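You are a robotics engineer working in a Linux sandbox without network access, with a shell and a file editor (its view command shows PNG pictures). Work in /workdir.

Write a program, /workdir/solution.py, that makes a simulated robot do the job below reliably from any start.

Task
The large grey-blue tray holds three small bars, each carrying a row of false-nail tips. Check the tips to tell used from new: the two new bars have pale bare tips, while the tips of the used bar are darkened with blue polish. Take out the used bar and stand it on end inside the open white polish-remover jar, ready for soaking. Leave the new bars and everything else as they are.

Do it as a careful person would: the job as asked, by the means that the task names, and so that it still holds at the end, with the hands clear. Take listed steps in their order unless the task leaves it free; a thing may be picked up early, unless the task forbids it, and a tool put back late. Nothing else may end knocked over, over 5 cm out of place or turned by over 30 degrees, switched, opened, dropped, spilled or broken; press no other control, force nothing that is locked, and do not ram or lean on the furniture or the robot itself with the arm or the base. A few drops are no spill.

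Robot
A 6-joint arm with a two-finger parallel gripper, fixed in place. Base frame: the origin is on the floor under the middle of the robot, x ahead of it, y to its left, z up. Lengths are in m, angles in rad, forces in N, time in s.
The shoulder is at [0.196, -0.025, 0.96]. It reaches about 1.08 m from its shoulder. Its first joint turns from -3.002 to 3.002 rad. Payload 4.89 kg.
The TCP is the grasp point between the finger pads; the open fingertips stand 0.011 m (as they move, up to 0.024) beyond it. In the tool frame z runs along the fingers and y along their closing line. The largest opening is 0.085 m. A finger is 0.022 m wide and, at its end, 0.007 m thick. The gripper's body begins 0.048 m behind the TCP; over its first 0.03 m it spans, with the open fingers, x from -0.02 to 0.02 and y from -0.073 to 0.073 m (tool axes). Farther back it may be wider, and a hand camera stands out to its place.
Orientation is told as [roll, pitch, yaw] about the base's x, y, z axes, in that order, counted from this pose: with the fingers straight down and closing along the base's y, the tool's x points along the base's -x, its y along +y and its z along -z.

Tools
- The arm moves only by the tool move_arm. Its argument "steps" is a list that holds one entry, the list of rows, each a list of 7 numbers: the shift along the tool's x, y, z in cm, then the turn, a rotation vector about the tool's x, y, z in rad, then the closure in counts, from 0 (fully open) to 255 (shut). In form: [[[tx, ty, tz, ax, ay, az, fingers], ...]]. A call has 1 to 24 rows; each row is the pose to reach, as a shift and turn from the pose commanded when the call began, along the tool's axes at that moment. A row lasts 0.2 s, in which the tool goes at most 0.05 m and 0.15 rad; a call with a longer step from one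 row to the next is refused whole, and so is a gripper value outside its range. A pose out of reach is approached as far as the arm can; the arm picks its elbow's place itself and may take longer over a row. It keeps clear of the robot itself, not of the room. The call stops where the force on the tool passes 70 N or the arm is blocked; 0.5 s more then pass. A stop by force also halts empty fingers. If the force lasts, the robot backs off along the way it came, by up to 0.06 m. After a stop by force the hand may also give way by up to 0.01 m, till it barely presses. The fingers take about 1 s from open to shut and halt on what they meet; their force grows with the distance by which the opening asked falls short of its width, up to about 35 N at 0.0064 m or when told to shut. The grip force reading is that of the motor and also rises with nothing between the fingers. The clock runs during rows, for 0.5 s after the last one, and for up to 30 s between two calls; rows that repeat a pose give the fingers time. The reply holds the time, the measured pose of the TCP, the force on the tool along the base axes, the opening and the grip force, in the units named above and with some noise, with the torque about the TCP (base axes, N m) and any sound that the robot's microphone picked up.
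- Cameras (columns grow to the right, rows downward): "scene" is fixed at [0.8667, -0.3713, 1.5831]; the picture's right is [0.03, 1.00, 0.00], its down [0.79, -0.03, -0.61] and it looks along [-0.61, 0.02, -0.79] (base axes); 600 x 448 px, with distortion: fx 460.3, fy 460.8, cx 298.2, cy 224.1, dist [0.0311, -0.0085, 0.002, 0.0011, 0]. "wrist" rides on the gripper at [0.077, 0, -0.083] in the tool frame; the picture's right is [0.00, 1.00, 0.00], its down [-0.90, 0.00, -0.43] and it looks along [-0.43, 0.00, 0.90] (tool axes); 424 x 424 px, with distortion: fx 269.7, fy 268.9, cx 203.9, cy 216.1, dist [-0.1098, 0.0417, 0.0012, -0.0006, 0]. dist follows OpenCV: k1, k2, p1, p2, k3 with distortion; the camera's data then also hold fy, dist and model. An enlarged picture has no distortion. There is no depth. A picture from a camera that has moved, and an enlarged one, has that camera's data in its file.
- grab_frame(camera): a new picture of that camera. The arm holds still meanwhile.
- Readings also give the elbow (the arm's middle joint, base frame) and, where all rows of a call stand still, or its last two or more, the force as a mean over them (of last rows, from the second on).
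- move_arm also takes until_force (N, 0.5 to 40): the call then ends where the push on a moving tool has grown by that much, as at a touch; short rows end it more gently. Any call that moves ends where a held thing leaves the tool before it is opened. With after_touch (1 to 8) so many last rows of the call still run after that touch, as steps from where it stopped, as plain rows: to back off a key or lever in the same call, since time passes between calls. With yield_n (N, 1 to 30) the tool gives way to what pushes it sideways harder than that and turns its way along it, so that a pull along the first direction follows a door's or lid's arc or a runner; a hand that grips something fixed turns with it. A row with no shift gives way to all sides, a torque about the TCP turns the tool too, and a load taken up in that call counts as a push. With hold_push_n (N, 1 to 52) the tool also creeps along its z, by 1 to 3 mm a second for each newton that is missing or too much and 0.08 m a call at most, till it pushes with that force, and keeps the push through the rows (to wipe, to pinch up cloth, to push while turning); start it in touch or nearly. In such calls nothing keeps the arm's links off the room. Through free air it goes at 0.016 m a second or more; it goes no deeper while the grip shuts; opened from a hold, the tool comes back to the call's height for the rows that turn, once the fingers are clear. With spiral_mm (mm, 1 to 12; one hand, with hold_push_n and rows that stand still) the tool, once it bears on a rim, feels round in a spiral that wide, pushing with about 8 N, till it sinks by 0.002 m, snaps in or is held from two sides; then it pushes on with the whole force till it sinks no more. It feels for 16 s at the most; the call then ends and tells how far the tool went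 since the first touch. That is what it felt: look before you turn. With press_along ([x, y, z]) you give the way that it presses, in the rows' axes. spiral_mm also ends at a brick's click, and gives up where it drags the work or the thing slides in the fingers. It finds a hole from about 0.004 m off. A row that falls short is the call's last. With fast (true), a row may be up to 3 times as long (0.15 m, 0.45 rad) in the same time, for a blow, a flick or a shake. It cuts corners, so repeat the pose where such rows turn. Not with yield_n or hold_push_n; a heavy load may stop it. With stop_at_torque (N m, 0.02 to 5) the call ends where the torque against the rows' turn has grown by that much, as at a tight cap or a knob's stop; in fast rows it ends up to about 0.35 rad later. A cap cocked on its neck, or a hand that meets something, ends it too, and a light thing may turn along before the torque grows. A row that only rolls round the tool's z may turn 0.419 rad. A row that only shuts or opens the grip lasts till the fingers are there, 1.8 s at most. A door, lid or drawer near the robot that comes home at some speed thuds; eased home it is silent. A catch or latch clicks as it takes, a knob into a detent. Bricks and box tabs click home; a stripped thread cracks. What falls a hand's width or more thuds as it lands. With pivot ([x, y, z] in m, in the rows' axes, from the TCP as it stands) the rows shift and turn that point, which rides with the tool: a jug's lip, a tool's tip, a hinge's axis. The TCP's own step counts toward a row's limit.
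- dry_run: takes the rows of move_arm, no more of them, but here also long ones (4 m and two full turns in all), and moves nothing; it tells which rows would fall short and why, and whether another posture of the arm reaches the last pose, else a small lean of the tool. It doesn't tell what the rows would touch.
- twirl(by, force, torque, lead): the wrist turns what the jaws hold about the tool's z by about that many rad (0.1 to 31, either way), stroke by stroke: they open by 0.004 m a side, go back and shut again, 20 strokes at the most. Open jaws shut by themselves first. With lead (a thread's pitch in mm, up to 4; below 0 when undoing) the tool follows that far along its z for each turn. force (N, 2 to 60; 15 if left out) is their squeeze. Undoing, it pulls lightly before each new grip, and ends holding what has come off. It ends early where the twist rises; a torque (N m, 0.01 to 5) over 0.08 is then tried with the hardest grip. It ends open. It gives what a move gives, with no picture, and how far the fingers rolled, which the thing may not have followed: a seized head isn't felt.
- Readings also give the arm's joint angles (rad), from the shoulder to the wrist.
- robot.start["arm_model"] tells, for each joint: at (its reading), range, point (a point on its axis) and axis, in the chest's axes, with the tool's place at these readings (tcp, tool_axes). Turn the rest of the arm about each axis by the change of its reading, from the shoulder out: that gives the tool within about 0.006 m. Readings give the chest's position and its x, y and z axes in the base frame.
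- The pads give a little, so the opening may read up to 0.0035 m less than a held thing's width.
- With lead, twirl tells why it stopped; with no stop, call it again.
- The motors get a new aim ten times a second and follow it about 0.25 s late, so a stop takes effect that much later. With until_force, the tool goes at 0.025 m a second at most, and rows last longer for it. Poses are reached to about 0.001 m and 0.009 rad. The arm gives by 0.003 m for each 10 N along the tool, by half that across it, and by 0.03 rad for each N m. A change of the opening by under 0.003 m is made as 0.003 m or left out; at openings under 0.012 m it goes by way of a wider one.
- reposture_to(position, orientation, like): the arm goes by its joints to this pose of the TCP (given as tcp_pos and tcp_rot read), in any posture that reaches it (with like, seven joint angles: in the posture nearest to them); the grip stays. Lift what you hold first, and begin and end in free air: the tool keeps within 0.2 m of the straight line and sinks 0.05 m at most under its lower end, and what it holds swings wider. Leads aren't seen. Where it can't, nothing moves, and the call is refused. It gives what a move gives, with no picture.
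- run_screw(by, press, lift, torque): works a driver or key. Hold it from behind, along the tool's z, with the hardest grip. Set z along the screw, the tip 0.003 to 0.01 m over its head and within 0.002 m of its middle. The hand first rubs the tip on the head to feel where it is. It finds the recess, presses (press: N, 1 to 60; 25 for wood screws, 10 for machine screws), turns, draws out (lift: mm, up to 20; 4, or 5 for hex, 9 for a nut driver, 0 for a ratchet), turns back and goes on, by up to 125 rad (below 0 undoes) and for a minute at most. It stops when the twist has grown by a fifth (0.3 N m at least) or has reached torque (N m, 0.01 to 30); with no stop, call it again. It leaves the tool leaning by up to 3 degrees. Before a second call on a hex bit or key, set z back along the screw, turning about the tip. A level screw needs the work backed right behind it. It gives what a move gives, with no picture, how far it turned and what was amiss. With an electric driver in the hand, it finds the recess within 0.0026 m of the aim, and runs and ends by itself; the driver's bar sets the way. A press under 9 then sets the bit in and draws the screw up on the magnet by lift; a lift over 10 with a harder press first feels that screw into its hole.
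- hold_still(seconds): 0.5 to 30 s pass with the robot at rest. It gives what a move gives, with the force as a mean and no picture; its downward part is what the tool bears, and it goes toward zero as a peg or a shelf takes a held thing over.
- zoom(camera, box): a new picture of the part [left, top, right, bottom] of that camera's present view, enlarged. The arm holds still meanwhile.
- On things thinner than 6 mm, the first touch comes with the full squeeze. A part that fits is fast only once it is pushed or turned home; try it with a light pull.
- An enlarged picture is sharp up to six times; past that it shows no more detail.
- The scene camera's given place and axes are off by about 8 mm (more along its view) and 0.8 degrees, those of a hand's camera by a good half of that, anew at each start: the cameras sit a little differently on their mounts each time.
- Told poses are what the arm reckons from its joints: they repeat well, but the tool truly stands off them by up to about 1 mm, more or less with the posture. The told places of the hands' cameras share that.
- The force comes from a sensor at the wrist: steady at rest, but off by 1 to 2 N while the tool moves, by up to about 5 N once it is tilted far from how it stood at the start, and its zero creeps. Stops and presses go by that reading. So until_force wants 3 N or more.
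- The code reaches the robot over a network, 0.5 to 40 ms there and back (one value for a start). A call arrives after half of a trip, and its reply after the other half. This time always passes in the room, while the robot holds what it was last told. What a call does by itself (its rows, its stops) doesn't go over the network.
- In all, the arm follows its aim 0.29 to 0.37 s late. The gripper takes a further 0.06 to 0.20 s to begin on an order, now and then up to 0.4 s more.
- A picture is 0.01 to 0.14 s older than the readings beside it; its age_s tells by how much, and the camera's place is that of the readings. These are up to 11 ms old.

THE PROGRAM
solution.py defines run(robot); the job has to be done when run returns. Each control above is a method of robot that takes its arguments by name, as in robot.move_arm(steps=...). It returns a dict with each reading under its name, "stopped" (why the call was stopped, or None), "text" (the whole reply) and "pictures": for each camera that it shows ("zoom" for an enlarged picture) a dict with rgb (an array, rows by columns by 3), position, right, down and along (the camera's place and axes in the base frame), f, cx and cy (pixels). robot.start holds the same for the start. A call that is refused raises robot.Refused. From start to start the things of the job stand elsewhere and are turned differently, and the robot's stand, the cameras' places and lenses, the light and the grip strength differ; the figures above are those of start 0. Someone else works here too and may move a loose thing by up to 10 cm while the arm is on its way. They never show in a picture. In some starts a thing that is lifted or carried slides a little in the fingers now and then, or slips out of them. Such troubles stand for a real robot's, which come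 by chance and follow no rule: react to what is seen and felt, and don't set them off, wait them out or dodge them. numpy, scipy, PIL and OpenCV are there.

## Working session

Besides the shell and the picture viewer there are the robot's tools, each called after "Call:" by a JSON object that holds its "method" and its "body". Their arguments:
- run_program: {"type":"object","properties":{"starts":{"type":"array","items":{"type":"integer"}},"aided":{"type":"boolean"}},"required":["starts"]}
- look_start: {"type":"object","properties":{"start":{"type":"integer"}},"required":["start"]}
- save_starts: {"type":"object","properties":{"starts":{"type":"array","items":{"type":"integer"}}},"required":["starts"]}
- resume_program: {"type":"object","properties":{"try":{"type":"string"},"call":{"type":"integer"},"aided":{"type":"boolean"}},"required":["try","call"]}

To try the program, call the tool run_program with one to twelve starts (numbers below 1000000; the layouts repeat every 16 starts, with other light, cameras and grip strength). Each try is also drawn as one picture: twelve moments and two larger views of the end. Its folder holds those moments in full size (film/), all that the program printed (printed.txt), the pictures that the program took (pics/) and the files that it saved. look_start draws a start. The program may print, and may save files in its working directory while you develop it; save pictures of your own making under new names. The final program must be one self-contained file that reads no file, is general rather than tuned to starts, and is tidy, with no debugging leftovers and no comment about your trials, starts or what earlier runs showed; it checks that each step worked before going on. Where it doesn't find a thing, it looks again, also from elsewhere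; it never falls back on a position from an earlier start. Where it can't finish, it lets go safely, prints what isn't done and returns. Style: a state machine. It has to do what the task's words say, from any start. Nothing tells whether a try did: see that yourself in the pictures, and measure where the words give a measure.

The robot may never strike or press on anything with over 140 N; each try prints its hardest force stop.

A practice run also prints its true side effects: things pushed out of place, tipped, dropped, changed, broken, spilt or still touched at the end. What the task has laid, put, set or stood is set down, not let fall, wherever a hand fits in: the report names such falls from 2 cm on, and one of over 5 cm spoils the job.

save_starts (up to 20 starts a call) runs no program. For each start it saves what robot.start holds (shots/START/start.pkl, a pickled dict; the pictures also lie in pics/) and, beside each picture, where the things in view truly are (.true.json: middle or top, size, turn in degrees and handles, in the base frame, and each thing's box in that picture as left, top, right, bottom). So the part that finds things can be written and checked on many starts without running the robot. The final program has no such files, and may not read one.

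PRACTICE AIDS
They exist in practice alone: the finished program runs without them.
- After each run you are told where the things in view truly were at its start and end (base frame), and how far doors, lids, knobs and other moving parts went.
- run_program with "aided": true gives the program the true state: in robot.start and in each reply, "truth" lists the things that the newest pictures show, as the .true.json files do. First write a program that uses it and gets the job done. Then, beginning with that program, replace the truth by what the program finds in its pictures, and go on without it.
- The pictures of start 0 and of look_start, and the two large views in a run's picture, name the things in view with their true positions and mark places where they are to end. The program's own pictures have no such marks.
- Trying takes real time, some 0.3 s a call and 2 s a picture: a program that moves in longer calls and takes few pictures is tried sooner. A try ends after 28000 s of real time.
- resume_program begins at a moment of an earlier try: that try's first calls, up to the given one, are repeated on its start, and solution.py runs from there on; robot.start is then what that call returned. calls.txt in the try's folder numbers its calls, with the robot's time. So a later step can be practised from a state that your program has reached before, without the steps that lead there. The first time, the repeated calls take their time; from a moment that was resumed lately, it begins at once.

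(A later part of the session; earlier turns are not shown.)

View /tmp/a.png

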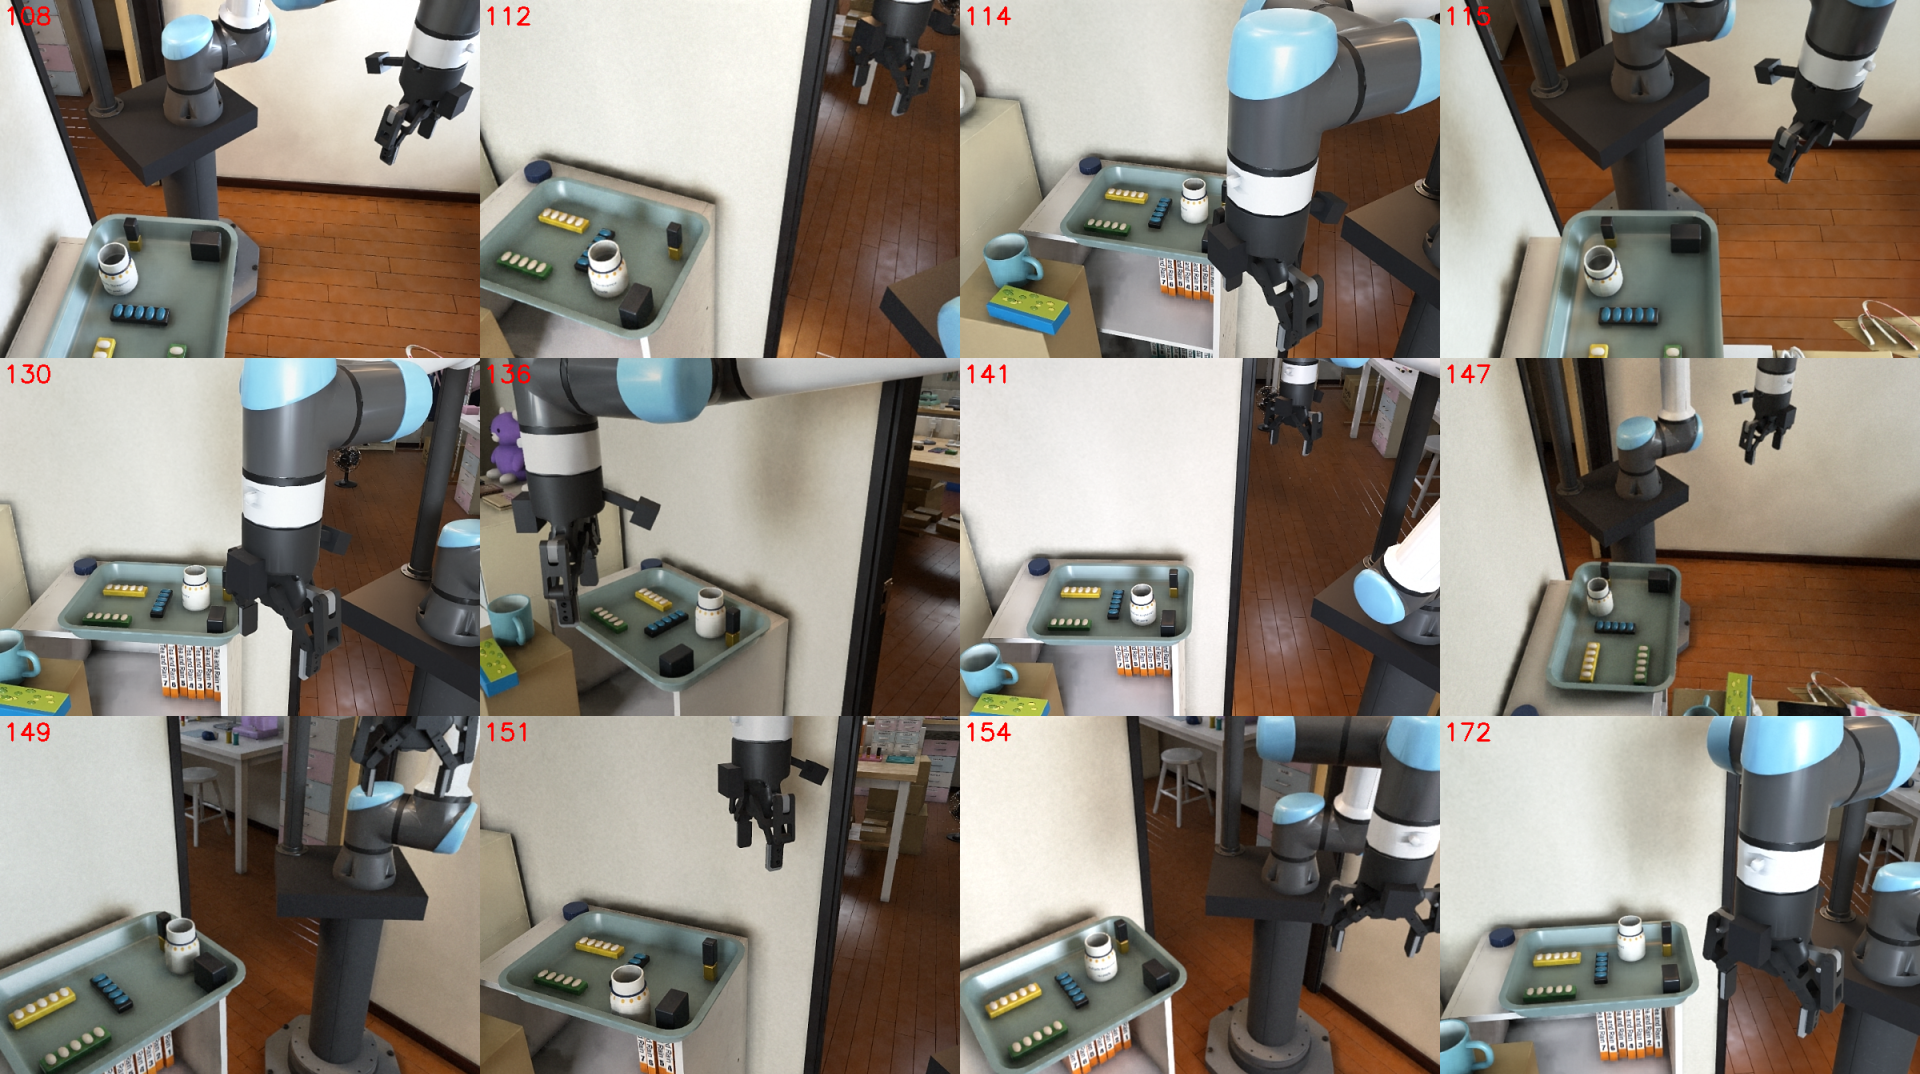

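```bash
cd /workdir/dev; ls -la; cat p1_base.py p2_arm.py
```

```text
total 156
drwxr-xr-x 2 agent agent 4096 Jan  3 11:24 .
drwxr-xr-x 7 agent agent 4096 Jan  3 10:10 ..
-rw-r--r-- 1 agent agent 5949 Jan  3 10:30 aided.py
-rw-r--r-- 1 agent agent 3240 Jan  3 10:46 aided2.py
-rw-r--r-- 1 agent agent 3472 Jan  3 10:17 ba0.py
-rw-r--r-- 1 agent agent  414 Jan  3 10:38 data.py
-rw-r--r-- 1 agent agent  618 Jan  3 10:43 env.py
-rw-r--r-- 1 agent agent 1082 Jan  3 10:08 lib.py
-rw-r--r-- 1 agent agent  640 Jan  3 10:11 mont.py
-rw-r--r-- 1 agent agent 1325 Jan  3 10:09 motion.py
-rw-r--r-- 1 agent agent 2005 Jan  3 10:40 p1_base.py
-rw-r--r-- 1 agent agent 6355 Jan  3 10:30 p2_arm.py
-rw-r--r-- 1 agent agent 5796 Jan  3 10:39 p3_see.py
-rw-r--r-- 1 agent agent 1584 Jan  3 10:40 p3b_jar.py
-rw-r--r-- 1 agent agent 3934 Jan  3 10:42 p3c_tray.py
-rw-r--r-- 1 agent agent 1935 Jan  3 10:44 p3d_clutter.py
-rw-r--r-- 1 agent agent 8853 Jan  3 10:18 p4_plan.py
-rw-r--r-- 1 agent agent 1857 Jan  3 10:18 plantest.py
-rw-r--r-- 1 agent agent  608 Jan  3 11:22 probe.py
-rw-r--r-- 1 agent agent  535 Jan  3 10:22 show.py
-rw-r--r-- 1 agent agent  672 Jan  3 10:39 t1.py
-rw-r--r-- 1 agent agent  711 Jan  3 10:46 t10.py
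-rw-r--r-- 1 agent agent  571 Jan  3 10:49 t11.py
-rw-r--r-- 1 agent agent  795 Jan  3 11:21 t12.py
-rw-r--r-- 1 agent agent  975 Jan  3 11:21 t13.py
-rw-r--r-- 1 agent agent  999 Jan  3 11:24 t14.py
-rw-r--r-- 1 agent agent 1360 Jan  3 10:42 t2.py
-rw-r--r-- 1 agent agent 1389 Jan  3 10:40 t3.py
-rw-r--r-- 1 agent agent 1296 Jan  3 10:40 t4.py
-rw-r--r-- 1 agent agent  852 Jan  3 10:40 t5.py
-rw-r--r-- 1 agent agent 1375 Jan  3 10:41 t6.py
-rw-r--r-- 1 agent agent  783 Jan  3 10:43 t7.py
-rw-r--r-- 1 agent agent 1216 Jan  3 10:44 t8.py
-rw-r--r-- 1 agent agent  711 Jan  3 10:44 t9.py
import itertools
from dataclasses import dataclass

import cv2
import numpy as np
from scipy import ndimage
from scipy.optimize import least_squares
from scipy.spatial.transform import Rotation

UP = np.array([0.0, 0.0, 1.0])

# The bar, in its own frame: x along it, z towards the tips, origin in the middle of its base.
BAR_HALF = np.array([0.046, 0.013, 0.006])
TIP_PITCH = 0.017
TIP_RISE = 0.009
TIP_HALF = np.array([0.0063, 0.0112, 0.003])
TIPS = np.array([[k * TIP_PITCH, 0.0, TIP_RISE] for k in range(-2, 3)])

# The jar; heights count from the tray's floor.
JAR_HEIGHT = 0.080
JAR_FLOOR = 0.004
JAR_RADIUS = 0.028
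JAR_SHOULDER = 0.056
COLLAR_RADIUS = 0.025
RIM_INNER = 0.0200
RIM_OUTER = 0.0225

# The tray, and the room that there is round it.
TRAY_HALF = np.array([0.175, 0.1325])
TRAY_CORNER = 0.045
TRAY_FLANGE = 0.010
TRAY_SLOPE = 0.020
TRAY_DEPTH = 0.036
WALL_GAP = 0.078
END_GAP = 0.080

# The hand.
FULL_OPENING = 0.0852
PAD_HALF = 0.011
FLOOR_GAP = 0.0015
HELD_LENGTH = 0.021
FINGER_PLAY = 0.006
CAMERA_PLACE = np.array([0.077, 0.0, -0.083])
CAMERA_PITCH = 0.445


def unit(v):
    return v / np.linalg.norm(v, axis=-1, keepdims=True)


def heading(angle):
    return np.array([np.cos(angle), np.sin(angle), 0.0])


def turn(vector):
    return Rotation.from_rotvec(vector).as_matrix()


def axes_from(z, x):
    """The rotation with this z axis whose x axis is nearest to the given one."""
    z = unit(z)
    x = unit(x - z * (x @ z))
    return np.column_stack([x, np.cross(z, x), z])


@dataclass
class Pose:
    p: np.ndarray
    R: np.ndarray

    def __call__(self, points):
        return np.asarray(points) @ self.R.T + self.p

    def __mul__(self, other):
        return Pose(self(other.p), self.R @ other.R)

    def inverse(self):
        return Pose(-self.R.T @ self.p, self.R.T)

    def local(self, points):
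        return (np.asarray(points) - self.p) @ self.R

    def shifted(self, by):
        return Pose(self.p + by, self.R)


LEVEL = Pose(np.zeros(3), np.eye(3))


# ---------------------------------------------------------------- the arm

def finger_reach(opening):
    """How far the fingertips stand beyond the TCP at this opening."""
    return np.sqrt(0.0575 ** 2 - (0.037 - (FULL_OPENING - opening) / 2) ** 2) - 0.033


def hand_spheres(opening):
    """Spheres (x, y, z, radius) in the tool frame that cover fingers, body and cameras."""
    tip, gap = finger_reach(opening), opening / 2
    links = [  # (y, z) of both ends, half width along x, radius
        ((gap + 0.0035, tip - 0.003), (gap + 0.0035, tip - 0.037), 0.0080, 0.004),
        ((gap + 0.0100, tip - 0.009), (gap + 0.0100, tip - 0.040), 0.0045, 0.004),
        ((gap + 0.0100, tip - 0.043), (gap + 0.0255, tip - 0.051), 0.0080, 0.007),
        ((gap + 0.0255, tip - 0.051), (0.061, -0.073), 0.0080, 0.007),
        ((gap + 0.0075, tip - 0.045), (0.013, -0.078), 0.0135, 0.007),
        ((0.010, -0.080), (0.028, -0.086), 0.0080, 0.018)]
    spheres = [(x, side * y, z, radius)
               for start, end, half, radius in links for y, z in np.linspace(start, end, 8)
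               for x in (-half, 0.0, half) for side in (-1, 1)]
    spheres += [(0.0, 0.0, z, 0.041) for z in np.arange(-0.24, -0.11, 0.02)]
    spheres += [(-0.045, y, z, 0.014) for y in (-0.01, 0.01) for z in (-0.082, -0.095, -0.108)]
    spheres += [(0.085, 0.0, -0.096, 0.022), (0.06, 0.0, -0.11, 0.01)]
    return np.array(spheres)


class Kinematics:
    """Closed-form posture of the arm (elbow up) for a pose of the tool."""

    def __init__(self, start):
        model = start["arm_model"]
        points, axes = np.array(model["point"]), np.array(model["axis"])
        tcp, across = np.array(model["tcp"]), axes[1]
        self.base = points[0] + start["chest position"]
        self.offset = (tcp - points[0]) @ across
        self.forearm_offset = (points[4] - points[0]) @ across
        self.upper = np.linalg.norm(np.cross(points[3] - points[1], across))
        self.fore = np.linalg.norm(np.cross(points[4] - points[3], across))
        self.wrist = (points[5] - points[6]) @ axes[5]
        self.hand = (tcp - points[5]) @ axes[6]
        self.roll_limit = model["range"][6][1] - 0.08

    def _wrist(self, p, z):
        centre = p - self.hand * z
        x, y, _ = centre - self.base
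        bearing = np.arctan2(y, x) - np.arcsin(min(1.0, self.offset / np.hypot(x, y)))
        across = heading(bearing + np.pi / 2)
        return centre, across, unit(np.cross(across, z))

    def roll(self, pose):
        """The last joint's angle."""
        x, _, z = pose.R.T
        link = self._wrist(pose.p, z)[2]
        return np.arctan2(np.cross(link, x) @ z, link @ x)

    def with_roll(self, p, z, roll):
        return Pose(p, axes_from(z, turn(z * roll) @ self._wrist(p, z)[2]))

    def spheres(self, pose):
        """Spheres that cover forearm and wrist, or None where the pose is not safely reached."""
        z = pose.R[:, 2]
        centre, across, link = self._wrist(pose.p, z)
        knuckle = centre + self.wrist * link
        line = knuckle - self.offset * across - self.base
        span = np.linalg.norm(line)
        if (not 0.25 < span < self.upper + self.fore - 0.03 or abs(across @ z) > 0.92
                or abs(self.roll(pose)) > self.roll_limit):
            return None
        bend = np.arccos((self.upper ** 2 + span ** 2 - self.fore ** 2) / (2 * self.upper * span))
        elbow = self.base + self.upper * turn(-bend * across) @ unit(line)
        end = self.base + line + self.forearm_offset * across
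        return np.array([[*elbow, 0.055], [*(end - 0.02 * across), 0.04], [*end, 0.04],
                         [*(knuckle + 0.015 * link), 0.045], [*centre, 0.058]])

    def between(self, start, goal, shares):
        """Poses along a straight way on which the last joint turns evenly within its range."""
        first, last = self.roll(start), self.roll(goal)
        z, goal_z = start.R[:, 2], goal.R[:, 2]
        return [self.with_roll(start.p + s * (goal.p - start.p), unit(z + s * (goal_z - z)),
                               first + s * (last - first)) for s in shares]


class Arm:
    """Moves the tool to poses in the base frame and keeps the newest readings."""

    MAX_ROWS = 20
    TURN_PER_ROW = 0.09

    def __init__(self, robot):
        self.robot = robot
        self.kinematics = Kinematics(robot.start)
        self.closure = 0
        self._read(robot.start)

    def _read(self, reply):
        turned = Rotation.from_euler("xyz", reply["tcp_rot"]).as_matrix()
        self.pose = Pose(np.array(reply["tcp_pos"], float), turned @ np.diag([-1.0, 1.0, -1.0]))
        self.opening = reply["width"]
        self.stopped = reply["stopped"]

    def _send(self, poses, **options):
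        rows = []
        for pose in poses:
            step = self.pose.inverse() * pose
            rotation = Rotation.from_matrix(step.R).as_rotvec()
            rows.append([*(100 * step.p).tolist(), *rotation.tolist(), self.closure])
        self._read(self.robot.move_arm(steps=[rows], **options))
        miss = self.pose.inverse() * poses[-1]
        return (not self.stopped and np.linalg.norm(miss.p) < 0.008
                and Rotation.from_matrix(miss.R).magnitude() < 0.04)

    def move(self, goal, speed=0.15, **options):
        """Go straight to the goal, easing in and out. False if the move was stopped."""
        probe = self.kinematics.between(self.pose, goal, np.linspace(0, 1, 9))
        swing = 8 * max(Rotation.from_matrix(a.R.T @ b.R).magnitude()
                        for a, b in zip(probe, probe[1:]))
        length = np.linalg.norm(goal.p - self.pose.p)
        count = int(max(length / (0.2 * speed), swing / self.TURN_PER_ROW)) + 2
        share = np.linspace(0, 1, count + 1)[1:]
        share -= 0.4 * np.sin(2 * np.pi * share) / (2 * np.pi)
        way = self.kinematics.between(self.pose, goal, share) + [goal]
        return all(self._send(way[k:k + self.MAX_ROWS], **options)
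                   for k in range(0, len(way), self.MAX_ROWS))

    def feel(self, goal, speed=0.02):
        """Go slowly to the goal. False if something was touched on the way."""
        return self.move(goal, speed, until_force=4)

    def set_opening(self, opening):
        self.closure = int(np.clip(round(255 * (1 - opening / FULL_OPENING)), 0, 255))
        self._send([self.pose] * 4)
```

```bash
cd /workdir/dev; cat p3_see.py p3b_jar.py p3c_tray.py p3d_clutter.py
```

```text
# ---------------------------------------------------------------- pictures

class Camera:
    """One of the robot's cameras; `correction` is how it truly sits against its told pose."""

    def __init__(self, robot, name):
        self.robot, self.name = robot, name
        self.correction = Pose(np.zeros(3), np.eye(3))

    def grab(self):
        return View(self.robot.grab_frame(camera=self.name)["pictures"][self.name], self)

    def zoom(self, view, pixels):
        """An enlarged picture of the part of the present view that holds these pixels."""
        low = np.clip(np.min(pixels, axis=0), 0, view.size - 24)
        high = np.clip(np.max(pixels, axis=0), low + 24, view.size)
        reply = self.robot.zoom(camera=self.name, box=[*map(int, low), *map(int, high)])
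        return View(reply["pictures"]["zoom"], self)


class View:
    """A picture with the geometry of its camera."""

    def __init__(self, picture, camera):
        self.camera = camera
        self.rgb = cv2.GaussianBlur(picture["rgb"].astype(np.float32), (0, 0), 0.7)
        self.size = np.array(self.rgb.shape[1::-1])
        self.told = Pose(np.array(picture["position"], float),
                         np.column_stack([picture[key] for key in ("right", "down", "along")]))
        self.focal = np.array([picture["f"], picture.get("fy", picture["f"])])
        self.centre = np.array([picture["cx"], picture["cy"]])
        self.distortion = picture.get("dist", [0.0] * 5)

    @property
    def pose(self):
        return self.told * self.camera.correction

    def _distort(self, flat):
        k1, k2, p1, p2, k3 = self.distortion
        x, y = flat[..., 0], flat[..., 1]
        r2 = np.minimum(x * x + y * y, 2.0)
        scale = 1 + r2 * (k1 + r2 * (k2 + r2 * k3))
        return np.stack([x * scale + 2 * p1 * x * y + p2 * (r2 + 2 * x * x),
                         y * scale + 2 * p2 * x * y + p1 * (r2 + 2 * y * y)], axis=-1)

    def project(self, points):
        local = self.pose.local(points)
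        flat = local[..., :2] / np.maximum(local[..., 2:], 1e-3)
        return self._distort(flat) * self.focal + self.centre

    def directions(self, pixels):
        """Unit rays through the pixels, in the camera's own frame."""
        flat = target = (np.asarray(pixels, float) - self.centre) / self.focal
        for _ in range(6):
            flat = flat + target - self._distort(flat)
        return unit(np.concatenate([flat, np.ones_like(flat[..., :1])], axis=-1))

    def sample(self, image, points):
        """An image of this view at a grid of points; NaN where they are out of the picture."""
        pixels = self.project(points).astype(np.float32)
        return cv2.remap(image.astype(np.float32), pixels, None, cv2.INTER_LINEAR,
                         borderValue=(np.nan,) * 3)


# ---------------------------------------------------------------- the used bar

def blueness(view):
    level = (view.rgb[..., 2] - view.rgb[..., 0]) / (view.rgb.mean(axis=2) + 25)
    return level - np.clip(np.median(level), -0.1, 0.15)


@dataclass
class Row:
    """Blue tips seen in a row: the ray to each (camera frame) and the angle that it spans."""

    view: View
    rays: np.ndarray
    spans: np.ndarray

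    def misfit(self, bar, tips=TIPS, scale=1.0):
        """How far, in units of the noise, the row is from what a bar at this pose would show."""
        seen = self.view.pose.inverse() * bar
        centres = seen(tips)
        rays, distances = unit(centres), np.linalg.norm(centres, axis=1)
        areas = np.pi * TIP_HALF.prod() * np.linalg.norm(rays @ seen.R / TIP_HALF, axis=1)
        order = slice(None, None, 1 if (rays[-1] - rays[0]) @ (self.rays[-1] - self.rays[0]) > 0 else -1)
        off = (self.rays[order] - rays) * distances[:, None]
        size = np.log(self.spans[order] * distances / (scale * np.sqrt(areas)))
        return off, size


def blue_blobs(view, level):
    """Middle, ray and angular span of each compact blue patch."""
    mask = cv2.morphologyEx((blueness(view) > level).astype(np.uint8), cv2.MORPH_OPEN, np.ones((3, 3)))
    blobs = []
    for contour in cv2.findContours(mask, cv2.RETR_EXTERNAL, cv2.CHAIN_APPROX_NONE)[0]:
        hull = cv2.convexHull(contour)
        area = cv2.contourArea(hull)
        if area < 25 or cv2.contourArea(contour) < 0.7 * area:
            continue
        rays = view.directions(hull[:, 0])
        axes = axes_from(rays.mean(axis=0), np.array([1.0, 0.0, 0.0]))
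        local = rays @ axes
        moments = cv2.moments((1000 * local[:, :2] / local[:, 2:]).astype(np.float32))
        middle = np.array([moments["m10"], moments["m01"], 1000 * moments["m00"]])
        blobs.append((axes @ unit(middle), (np.sqrt(moments["m00"]) + 900 / view.focal[0]) / 1000))
    return blobs


def find_row(view, least=len(TIPS)):
    """The longest row of like, evenly spaced blue patches, or None if it has too few."""
    best = []
    for level in (0.33, 0.45, 0.55):
        blobs = blue_blobs(view, level)
        for first, second in itertools.permutations(blobs, 2):
            row, step = [first], second[0] - first[0]
            if not 0.55 < np.linalg.norm(step) / first[1] < 2.2:
                continue
            while len(row) < len(TIPS):
                ray, span = min(blobs, key=lambda blob: np.linalg.norm(blob[0] - row[-1][0] - step))
                if (np.linalg.norm(ray - row[-1][0] - step) > 0.3 * np.linalg.norm(step)
                        or abs(np.log(span / row[-1][1])) > 0.2):
                    break
                step = ray - row[-1][0]
                row.append((ray, span))
            best = max(best, row, key=len)
        if len(best) == len(TIPS):
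            break
    if len(best) < least:
        return None
    return Row(view, *map(np.array, zip(*best)))
# ---------------------------------------------------------------- the jar

def level_grid(frame, half, cell):
    """A grid of points in the frame's xy plane, centred on its origin."""
    xs, ys = (np.arange(-round(h / cell), round(h / cell) + 1) * cell for h in half)
    x, y = np.meshgrid(xs, ys, indexing="ij")
    return frame(np.stack([x, y, np.zeros_like(x)], axis=-1))


def ring_kernel(cell):
    """Answers to a bright ring of the rim's size round a darker mouth."""
    radius = np.linalg.norm(level_grid(LEVEL, (0.027, 0.027), cell), axis=-1)
    kernel = 0
    for middle, weight in (((RIM_INNER + RIM_OUTER) / 2, 1.0), (RIM_INNER - 0.0012, -0.55),
                           (RIM_OUTER + 0.0012, -0.45)):
        ring = np.exp(-0.5 * ((radius - middle) / 0.0006) ** 2)
        kernel = kernel + weight * ring / ring.sum()
    return kernel


def find_rim(views, frame, half, cell):
    """Foot of the jar whose rim shows best over this part of the frame's plane, and how well."""
    grid = level_grid(frame.shifted(JAR_HEIGHT * UP), np.add(half, 0.027), cell)
    scores = []
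    for view in views:
        white = view.sample(np.log(view.rgb.min(axis=2) + 40), grid)
        hidden = np.isnan(white)
        score = cv2.filter2D(np.where(hidden, 0, white), -1, ring_kernel(cell))
        whole = ndimage.distance_transform_edt(np.pad(~hidden, 1), cell)[1:-1, 1:-1] > 0.0255
        scores.append(score * whole)
    score = np.mean(scores, axis=0)
    best = np.unravel_index(np.argmax(score), score.shape)
    return grid[best] - JAR_HEIGHT * UP, score[best], score
# ---------------------------------------------------------------- the tray

def spot_polish(view):
    """Pixel boxes round the polish-blue patches that lie on something black, the likeliest first."""
    brightness = view.rgb.mean(axis=2)
    polish = (blueness(view) > 0.3) & (view.rgb[..., 1] - view.rgb[..., 0] > 0.22 * (brightness + 25))
    polish = cv2.morphologyEx(polish.astype(np.uint8), cv2.MORPH_OPEN, np.ones((2, 2))) > 0
    labels, _ = ndimage.label(ndimage.maximum_filter(polish, 5) | ndimage.grey_closing(polish, 15))
    spots = []
    for label, (rows, columns) in enumerate(ndimage.find_objects(labels), 1):
        patch = labels == label
        blue, beside = brightness[patch & polish], brightness[patch & ~polish]
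        if len(blue) >= 30:
            black = np.mean(beside < 0.7 * np.median(blue))
            box = np.array([[columns.start, rows.start], [columns.stop, rows.stop]])
            margin = 8 + 0.15 * np.ptp(box, axis=0).max()
            spots.append((black * min(len(blue), 100) * (len(blue) < 0.75 * patch.sum()), box + [[-margin], [margin]]))
    return [box for score, box in sorted(spots, key=lambda spot: -spot[0]) if score > 0]


def tray_inset(x, y):
    """How far inside the tray's outline a point of the tray's frame lies."""
    dx, dy = np.abs(x) - TRAY_HALF[0] + TRAY_CORNER, np.abs(y) - TRAY_HALF[1] + TRAY_CORNER
    return (TRAY_CORNER - np.hypot(np.maximum(dx, 0), np.maximum(dy, 0))
            - np.minimum(np.maximum(dx, dy), 0))


def greenness(view):
    return (view.rgb[..., 1] - view.rgb[..., 0]) / (view.rgb.mean(axis=2) + 25)


def find_tray(views, guess, reach, angles, cell):
    """The tray's frame within this reach and these turns of the guess, and how well it shows."""
    half = np.hypot(*TRAY_HALF)
    grid = level_grid(guess.shifted(TRAY_DEPTH * UP), (half + reach,) * 2, cell)
    near = level_grid(guess, (0.08, 0.08), 0.004)
    slopes = 0
    for view in views:
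        colour = greenness(view)
        own = np.nanmedian(view.sample(colour, near))
        flat = view.sample(np.clip((colour - own) / 0.1, -1, 0.5), grid)
        slopes = slopes + np.nan_to_num(np.gradient(flat)) / len(views)
    best = (0.0, guess)
    for angle in angles:
        x, y, _ = np.moveaxis(level_grid(Pose(np.zeros(3), turn(-angle * UP)), (half, half), cell), 2, 0)
        normals = np.array(np.gradient(np.tanh(tray_inset(x, y) / (1.5 * cell))))
        normals /= np.hypot(*normals).sum()
        score = sum(cv2.matchTemplate(slope.astype(np.float32), normal.astype(np.float32), cv2.TM_CCORR)
                    for slope, normal in zip(slopes, normals))
        index = np.unravel_index(np.argmax(score), score.shape)
        if score[index] > best[0]:
            shift = (index - (np.array(score.shape) - 1) / 2) * cell
            best = (score[index], guess * Pose(np.r_[shift, 0], turn(angle * UP)))
    return best[1], best[0]


def facing_room(view, tray):
    """The tray's frame, turned so that its y axis points away from the pale wall beside it."""
    behind = -TRAY_HALF[1] - WALL_GAP
    wall = level_grid(Pose(np.array([0, behind, 0.12]), turn([np.pi / 2, 0, 0])), (0.2, 0.1), 0.01)

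    def paleness(frame):
        seen = view.sample(view.rgb.min(axis=2), frame(wall))
        seen = seen[~np.isnan(seen)]
        in_front = frame.local(view.pose.p)[1] > behind
        return np.mean(seen) if in_front and len(seen) > 20 else 0

    return max([tray, tray * Pose(np.zeros(3), turn(np.pi * UP))], key=paleness), [paleness(f) for f in [tray, tray * Pose(np.zeros(3), turn(np.pi * UP))]]


def rough_place(row):
    """The point of the tray's floor under a level row of tips, judged by their spacing."""
    rays = row.rays @ row.view.pose.R.T
    steps = rays / -rays[:, 2:]
    drop = TIP_PITCH * (len(steps) - 1) / np.linalg.norm(steps[-1] - steps[0])
    return row.view.pose.p + drop * steps.mean(axis=0) - (TIP_RISE + BAR_HALF[2]) * UP
def disc(width):
    return cv2.getStructuringElement(cv2.MORPH_ELLIPSE, (width, width))


def unlike_tray(view, tray):
    """Mask of what is not bare tray: things have sharp outlines, shadows and glare soft ones."""
    floor = np.nanmedian(view.sample(view.rgb, level_grid(tray, TRAY_HALF - 0.04, 0.004)), axis=(0, 1))
    tone = np.log(view.rgb / floor + 0.15)
    smooth = cv2.GaussianBlur(tone, (0, 0), 0.9)
    detail = cv2.GaussianBlur((smooth - cv2.GaussianBlur(tone, (0, 0), 2.5)) ** 2, (0, 0), 1.2)
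    edges = (detail.sum(axis=2) > 0.06 ** 2).astype(np.uint8)
    off_colour = (smooth.mean(axis=2) < -0.35) | (smooth[..., 1] - smooth[..., 0] < -0.045)
    mask = edges | (off_colour & cv2.morphologyEx(edges, cv2.MORPH_CLOSE, disc(37)))
    return cv2.erode(cv2.morphologyEx(mask, cv2.MORPH_CLOSE, disc(9)), disc(7))


def carve(views, tray, jar, bar):
    """Heights, on the grid of Space, of what no view shows to be empty, jar and bar aside."""
    levels = np.arange(0.003, 0.1, 0.004)
    ground = tray(np.stack([Space.X, Space.Y, np.zeros_like(Space.X)], axis=-1))
    shell = [jar + JAR_RADIUS * heading(angle) + z * UP
             for angle in np.linspace(0, 2 * np.pi, 24) for z in (0, JAR_HEIGHT)]
    solid = np.ones((len(levels), *Space.X.shape), bool)
    for view in views:
        mask = unlike_tray(view, tray)
        cv2.fillConvexPoly(mask, cv2.convexHull(np.round(view.project(shell)).astype(np.int32)), 1)
        solid &= [~(view.sample(mask, ground + z * UP) < 0.5) for z in levels]
    votes = np.cumsum(solid - 0.4, axis=0)
    height = np.where(votes.max(axis=0) > 0, levels[votes.argmax(axis=0)] + 0.002, 0)
    height[tray_inset(Space.X, Space.Y) < TRAY_FLANGE + 0.8 * TRAY_SLOPE] = 0
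    height[np.linalg.norm(ground - jar, axis=-1) < JAR_RADIUS + 0.002] = 0
    height[np.all(np.abs(bar.local(ground)[..., :2]) < BAR_HALF[:2] + 0.003, axis=-1)] = 0
    return ndimage.grey_opening(height, 4)
```

```bash
cd /workdir/dev; cat p4_plan.py aided.py
```

```text
# ---------------------------------------------------------------- planning

def tray_inset(x, y):
    """How far inside the tray's outline a point of the tray's frame lies."""
    dx, dy = np.abs(x) - TRAY_HALF[0] + TRAY_CORNER, np.abs(y) - TRAY_HALF[1] + TRAY_CORNER
    return (TRAY_CORNER - np.hypot(np.maximum(dx, 0), np.maximum(dy, 0))
            - np.minimum(np.maximum(dx, dy), 0))


def bar_spheres():
    return np.array([(x, y, 0.002, 0.008) for x in np.linspace(-0.04, 0.04, 11)
                     for y in (-0.006, 0.006)])


class Space:
    """Free room in and round the tray, whose frame has its y axis pointing away from the wall."""

    CELL = 0.002
    XS = np.arange(-0.2, 0.2, CELL)
    YS = np.arange(-0.16, 0.16, CELL)
    ZS = np.arange(0.0, 0.13, CELL)
    X, Y = np.meshgrid(XS, YS, indexing="ij")

    def __init__(self, tray, kinematics, jar=None, clutter=None):
        self.tray, self.kinematics = tray, kinematics
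        inset = tray_inset(self.X, self.Y)
        height = TRAY_DEPTH * np.clip(1 - (inset - TRAY_FLANGE) / TRAY_SLOPE, 0, 1) * (inset > 0)
        if clutter is not None:
            height = np.maximum(height, clutter)
        if jar is not None:
            x, y, _ = tray.local(jar)
            radius = np.hypot(self.X - x, self.Y - y)
            height = np.maximum(height, np.select([radius < COLLAR_RADIUS, radius < JAR_RADIUS],
                                                  [JAR_HEIGHT, JAR_SHOULDER]))
        self.distance = ndimage.distance_transform_edt(self.ZS >= height[..., None], self.CELL)
        self.distance -= self.CELL / 2

    def _from_room(self, points, radii):
        return min(np.min(points[:, 1] - radii) + TRAY_HALF[1] + WALL_GAP,
                   TRAY_HALF[0] + END_GAP - np.max(np.abs(points[:, 0]) + radii, initial=0,
                                                   where=points[:, 0] * self.far_end > 0))

    @property
    def far_end(self):
        return -np.sign(self.tray.local(self.kinematics.base)[0])

    def clearance(self, pose, spheres):
        """Least distance of spheres that ride with the pose from the things in the tray."""
        points = self.tray.local(pose(spheres[:, :3]))
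        index = (points - [self.XS[0], self.YS[0], 0]) / self.CELL
        distance = ndimage.map_coordinates(self.distance, index.T, order=1, mode="nearest")
        outside = np.linalg.norm(index - np.clip(index, 0, np.array(self.distance.shape) - 1), axis=1)
        return np.min(np.hypot(distance, outside * self.CELL) - spheres[:, 3])

    def arm_clearance(self, pose):
        """Least distance of arm and hand from the room; negative where the pose is out of reach."""
        arm = self.kinematics.spheres(pose)
        if arm is None:
            return -1.0
        hand = np.array([[0.085, 0, -0.096], [0, 0.05, -0.05], [0, -0.05, -0.05]])
        points = self.tray.local(np.vstack([arm[:, :3], pose(hand)]))
        return self._from_room(points, np.r_[arm[:, 3], 0.022, 0.025, 0.025])


@dataclass
class Grasp:
    tool: Pose
    opening: float
    rating: float


def grasp_pose(bar, floor, along, lean, place):
    """Tool pose whose fingertips end over `place` on the bar's axis, just above the floor.

    `along` is the level direction in which the camera stands out, and the fingers point that
    way by `lean` from straight down.
    """
    across = np.cross(UP, along)
    outline = bar(np.vstack([BOX_CORNERS, TIP_TOPS])) @ across
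    width = np.ptp(outline)
    tips = bar.p + place * along + ((outline.max() + outline.min()) / 2 - bar.p @ across) * across
    tips[2] = floor + FLOOR_GAP + PAD_HALF * abs(np.sin(lean))
    z = np.sin(lean) * along - np.cos(lean) * UP
    return Pose(tips - finger_reach(width) * z, axes_from(z, along)), width


BOX_CORNERS = np.array(list(itertools.product((-1, 1), repeat=3))) * BAR_HALF
TIP_TOPS = TIPS + [0, 0, TIP_HALF[2]]
WALL_MARGIN = 0.012
THING_MARGIN = 0.003


def level_axis(bar):
    return unit(bar.R[:, 0] * [1, 1, 0])


def rate(space, tool, spheres):
    """Clearance as a multiple of the margins that are wanted; from 1 on a pose is usable."""
    room = space.arm_clearance(tool) / WALL_MARGIN
    return min(room, space.clearance(tool, spheres) / THING_MARGIN) if room > 0 else room


def end_grasp(space, bar):
    """The best leaning grasp on an end of the bar, from which it can be stood up in the jar."""
    grasps = []
    for sign, degrees in itertools.product((1, -1), (36, 31, 42)):
        lean = np.radians(degrees)
        place = HELD_LENGTH - BAR_HALF[0] - PAD_HALF * np.cos(lean)
        tool, width = grasp_pose(bar, space.tray.p[2], sign * level_axis(bar), lean, place)
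        opening = width + 2 * FINGER_PLAY
        rating = min(rate(space, tool, hand_spheres(opening)), 2.5) - 0.02 * abs(degrees - 36)
        grasps.append(Grasp(tool, opening, rating))
    return max(grasps, key=lambda grasp: grasp.rating)


def carrying_grasps(space, bar):
    """Usable grasps anywhere on the bar, the best first."""
    grasps = []
    for sign, degrees, place, play in itertools.product(
            (1, -1), range(-40, 41, 8), np.linspace(-0.04, 0.04, 11), (FINGER_PLAY, 0.003)):
        tool, width = grasp_pose(bar, space.tray.p[2], sign * level_axis(bar),
                                 np.radians(degrees), place)
        rating = rate(space, tool, hand_spheres(width + 2 * play))
        if rating >= 1:
            rating = (min(rating, 2.0) - 12 * abs(place) - 0.01 * abs(degrees - 8)
                      - 150 * (FINGER_PLAY - play))
            grasps.append(Grasp(tool, width + 2 * play, rating))
    return sorted(grasps, key=lambda grasp: -grasp.rating)


def carry_height(space, start, goal, spheres):
    """The least lift at which hand and bar pass freely from start to goal, or None."""
    for lift in (0.012, 0.03, 0.06, 0.095):
        way = space.kinematics.between(start.shifted(lift * UP), goal.shifted(lift * UP),
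                                       np.linspace(0, 1, 12))
        if all(rate(space, pose, spheres) >= 0.9 for pose in way):
            return lift
    return None


def plan_shift(space, bar):
    """A grasp, a goal pose of the tool and a lift that bring the bar to where an end is free."""
    grasps = carrying_grasps(space, bar)[:12]
    steps = np.arange(-0.15, 0.151, 0.01)
    moves = sorted(itertools.product(steps, steps, np.radians(np.arange(-90, 91, 10))),
                   key=lambda move: np.hypot(move[0], move[1]) + 0.03 * abs(move[2]))
    body = bar_spheres()
    for dx, dy, angle in moves if grasps else ():
        there = Pose(bar.p + [dx, dy, 0], turn(angle * UP) @ bar.R)
        x, y, _ = space.tray.local(there.p)
        if (tray_inset(x, y) < 0.05 or space.clearance(there, body) < 0.008
                or end_grasp(space, there).rating < 2.3):
            continue
        for grasp in grasps:
            held = grasp.tool.inverse() * bar
            goal = there * held.inverse()
            spheres = hand_spheres(grasp.opening)
            if rate(space, goal, spheres) >= 1:
                loaded = np.vstack([spheres, np.column_stack([held(body[:, :3]), body[:, 3]])])
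                lift = carry_height(space, grasp.tool, goal, loaded)
                if lift:
                    return grasp, goal, lift
    return None


def upright_pose(held, jar, bearing, height):
    """Tool pose that stands the held bar over the jar's axis, its foot this high over the tray.

    The hand's body then lies from the jar in the direction `bearing`.
    """
    down = held.R[:, 0] * np.sign(held.p @ held.R[:, 0])
    foot = held([0, 0, 0.001]) + BAR_HALF[0] * down
    R = axes_from(-UP, -heading(bearing)) @ axes_from(down, np.array([0.0, 0.0, 1.0])).T
    return Pose(jar + height * UP - R @ foot, R)


def seated_height(held, opening):
    """How low the bar's foot can go: to the jar's floor, or till the pads all but touch the rim."""
    pose = upright_pose(held, np.zeros(3), 0.0, 0.0)
    pads = pose([[x, 0, finger_reach(opening)] for x in (-PAD_HALF, PAD_HALF)])
    return max(JAR_FLOOR, JAR_HEIGHT + FLOOR_GAP - pads[:, 2].min())


def insertion_bearing(space, held, jar, opening):
    """The side from which the hand best holds the bar over the jar, or None."""
    open_side = np.arctan2(space.tray.R[1, 1], space.tray.R[0, 1])
    wanted = open_side - 0.5 * space.far_end * -1
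    body = hand_spheres(opening + 2 * FINGER_PLAY)
    body = body[body[:, 2] < -0.04]
    best = (0.0, None)
    for off in np.radians(np.arange(-100, 101, 10)):
        tool = upright_pose(held, jar, wanted + off, seated_height(held, opening))
        rating = min(rate(space, tool, body), space.arm_clearance(tool.shifted(0.1 * UP)) / WALL_MARGIN)
        if rating >= 1:
            best = max(best, (min(rating, 3) - 0.3 * abs(off), wanted + off), key=lambda b: b[0])
    return best[1]


import pickle
def dbg(*a):
    with open('dbg.txt','a') as f: print(*a,file=f)
U=np.array([1,-1,0])/2**.5; V=np.array([1,1,0])/2**.5
CAMERA_MOUNT=Pose(CAMERA_PLACE,np.column_stack([[0,1,0],[-np.cos(CAMERA_PITCH),0,-np.sin(CAMERA_PITCH)],[-np.sin(CAMERA_PITCH),0,np.cos(CAMERA_PITCH)]]))
def view_pose(eye,aim,top):
    along=unit(aim-eye); down=-unit(top-along*(top@along))
    cam=Pose(eye,np.column_stack([np.cross(down,along),down,along])@turn([-0.15,0,0]))
    return cam*CAMERA_MOUNT.inverse()
def clutter_truth():
    h=np.zeros_like(Space.X)
    for u,v,a,b,z in [(-.123,.076,.015,.025,.05),(-.127,-.052,.01,.01,.074),(.095,.058,.046,.013,.018),(.095,-.052,.046,.013,.018)]:
        h[(abs(Space.X-u)<a+.002)&(abs(Space.Y-v)<b+.002)]=z
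    return h
def run(robot):
    log=[]
    try: run2(robot,log)
    finally: pickle.dump(log,open('log.pkl','wb'))
def run2(robot,log):
    a=Arm(robot); K=a.kinematics; T={}
    def upd(o):
        for x in o.get('truth',[]): T[x['name']]=x
    upd(robot.start); log.append(('start',robot.start,None,dict(T)))
    c=np.array(T['used tip bar']['centre'])+[0.005,0.012,0]; c[2]=.846
    tray=Pose(c,np.c_[U,V,UP])
    def tbar():
        t=T['used tip bar']; return Pose(np.array(t['centre'])-[0,0,.003],turn(UP*np.radians(t['yaw'])))
    def tjar(): return np.array(T['remover jar']['top'])-[0,0,.004]
    def shot(tag,cam='wrist',pts=None):
        if pts is None: o=robot.grab_frame(camera=cam)
        else:
            p=robot.start['pictures']['scene']
            P,f,cc,sz=(Pose(p['position'],np.c_[p['right'],p['down'],p['along']]),p['f'],[p['cx'],p['cy']],[600,448]) if cam=='scene' else (a.pose*CAMERA_MOUNT,265,[204,216],[424,424])
            Y=P.local(pts); q=np.clip(Y[:,:2]/Y[:,2:]*f+cc,0,sz)
            try: o=robot.zoom(camera=cam,box=[*map(int,q.min(0)),*map(int,q.max(0))])
            except robot.Refused as e: print(tag,e); return
        upd(o); log.append((tag,o,(a.pose.p,a.pose.R,a.opening),dict(T)))
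    jarpts=lambda: tjar()+[[x,y,z] for x in(-.028,.028) for y in (-.028,.028) for z in (.04,.09)]
    barpts=lambda b: b(BOX_CORNERS*[1.15,1.5,2.5])
    def state(tag):
        b=T['used tip bar']; dbg(tag,'open %.4f'%a.opening,'stop',a.stopped and a.stopped[:70],'bar',np.round(tray.local(b['centre']),3),'intool',np.round(a.pose.local(b['centre']),3),b['yaw'],b['tilt'],b['size'],'jar',np.round(tray.local(tjar())[:2],3) if 'remover jar' in T else None)
    shot('scenebar','scene',tbar().p+[[x,y,z] for x in(-.06,.06) for y in (-.06,.06) for z in (0,.02)])
    q=tray.local(a.pose.p)
    if q[1]<-0.08:
        assert a.move(Pose(tray([q[0]-.025,q[1]+.1,q[2]]),a.pose.R)); assert a.move(Pose(tray([q[0]-.025,.03,q[2]]),a.pose.R))
    sp=Space(tray,K)
    for k,(eye,top) in enumerate([((0,.15,.31),V),((-.13,.05,.31),-U),((.045,-.03,.29),-V),((-.06,-.01,.31),-V)]):
        P=view_pose(tray(eye),tray([0,0,0]),top); dbg('view',np.round(tray.local(P.p),3),round(sp.arm_clearance(P),3),round(K.roll(P),2))
        assert a.move(P); shot(f'view{k}'); shot(f'view{k}bar',pts=barpts(tbar()))
        if 'remover jar' in T: shot(f'view{k}jar',pts=jarpts())
        state(f'view{k}')
    over=a.pose
    for attempt in range(6):
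        bar,jar=tbar(),tjar(); sp=Space(tray,K,jar,clutter_truth())
        if T['used tip bar']['tilt']>5: print('not flat'); shot('odd'); shot('oddbar',pts=barpts(tbar())); return
        g=end_grasp(sp,bar); shift=None
        if g.rating<1:
            shift=plan_shift(sp,bar)
            if not shift: print('no plan'); return
            g=shift[0]
        a.closure=int(255*(1-g.opening/FULL_OPENING))
        a.move(g.tool.shifted(.1*UP)); shot('above'); shot('abovebar',pts=barpts(tbar())); state('above')
        if np.linalg.norm(tbar().p-bar.p)>.003 or np.linalg.norm(tjar()-jar)>.003: print('MOVED'); continue
        a.move(g.tool.shifted(.015*UP)); shot('near'); state('near')
        if np.linalg.norm(tbar().p-bar.p)>.003 or np.linalg.norm(tjar()-jar)>.003: print('MOVED near',tray.local(tbar().p),tray.local(tjar())); a.move(a.pose.shifted(.1*UP)); continue
        a.feel(g.tool); shot('at'); state('at')
        a.set_opening(0); shot('shut'); state('shut')
        held=a.pose.inverse()*bar
        if shift:
            ok=a.move(g.tool.shifted(shift[2]*UP),.05); shot('slift'); state('slift')
            a.move(shift[1].shifted(shift[2]*UP),.05); shot('scarry'); state('scarry'); a.feel(shift[1]); a.set_opening(g.opening); a.move(a.pose.shifted(.1*UP)); shot('shifted'); state('shifted')
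            continue
        ok=a.move(a.pose.shifted(.04*UP),.08); shot('lift'); state('lift')
        b=insertion_bearing(sp,held,jar,.026)
        if ok:
            ok=a.move(a.pose.shifted(.14*UP),.1); shot('lift2'); state('lift2')
        if ok:
            ok=a.move(upright_pose(held,jar,b,.115),.1); shot('up'); shot('upbar',pts=barpts(a.pose*held)); shot('upjar',pts=jarpts()); state('up')
        if ok:
            ok=a.move(upright_pose(held,tjar(),b,.09),.05); shot('hover'); shot('hoverbar',pts=barpts(a.pose*held)); shot('hoverjar',pts=jarpts()); state('hover')
            shot('hoverscene','scene',tjar()+[[x,y,z] for x in(-.05,.05) for y in (-.05,.05) for z in (0,.2)])
        if not ok or a.opening<.015:
            print('LOST',a.stopped); a.closure=0; a.move(Pose(a.pose.p+[0,0,.03],a.pose.R)); a.move(over); shot('lost'); shot('lostbar',pts=barpts(tbar())); state('lost'); continue
        off=(a.pose*held)([0,0,.003])-np.array(T['used tip bar']['centre']); print('slid',np.round(off,4))
        off[2]=0
        a.feel(upright_pose(held,tjar()+off,b,.06)); shot('half'); state('half')
        a.feel(upright_pose(held,tjar()+off,b,seated_height(held,.026))); shot('in'); state('in')
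        a.set_opening(.04); shot('released'); state('released')
        a.move(a.pose.shifted(.03*UP-.03*a.pose.R[:,2]),.05); a.move(a.pose.shifted(.07*UP)); shot('end'); shot('endjar',pts=jarpts()); state('end')
        return
```

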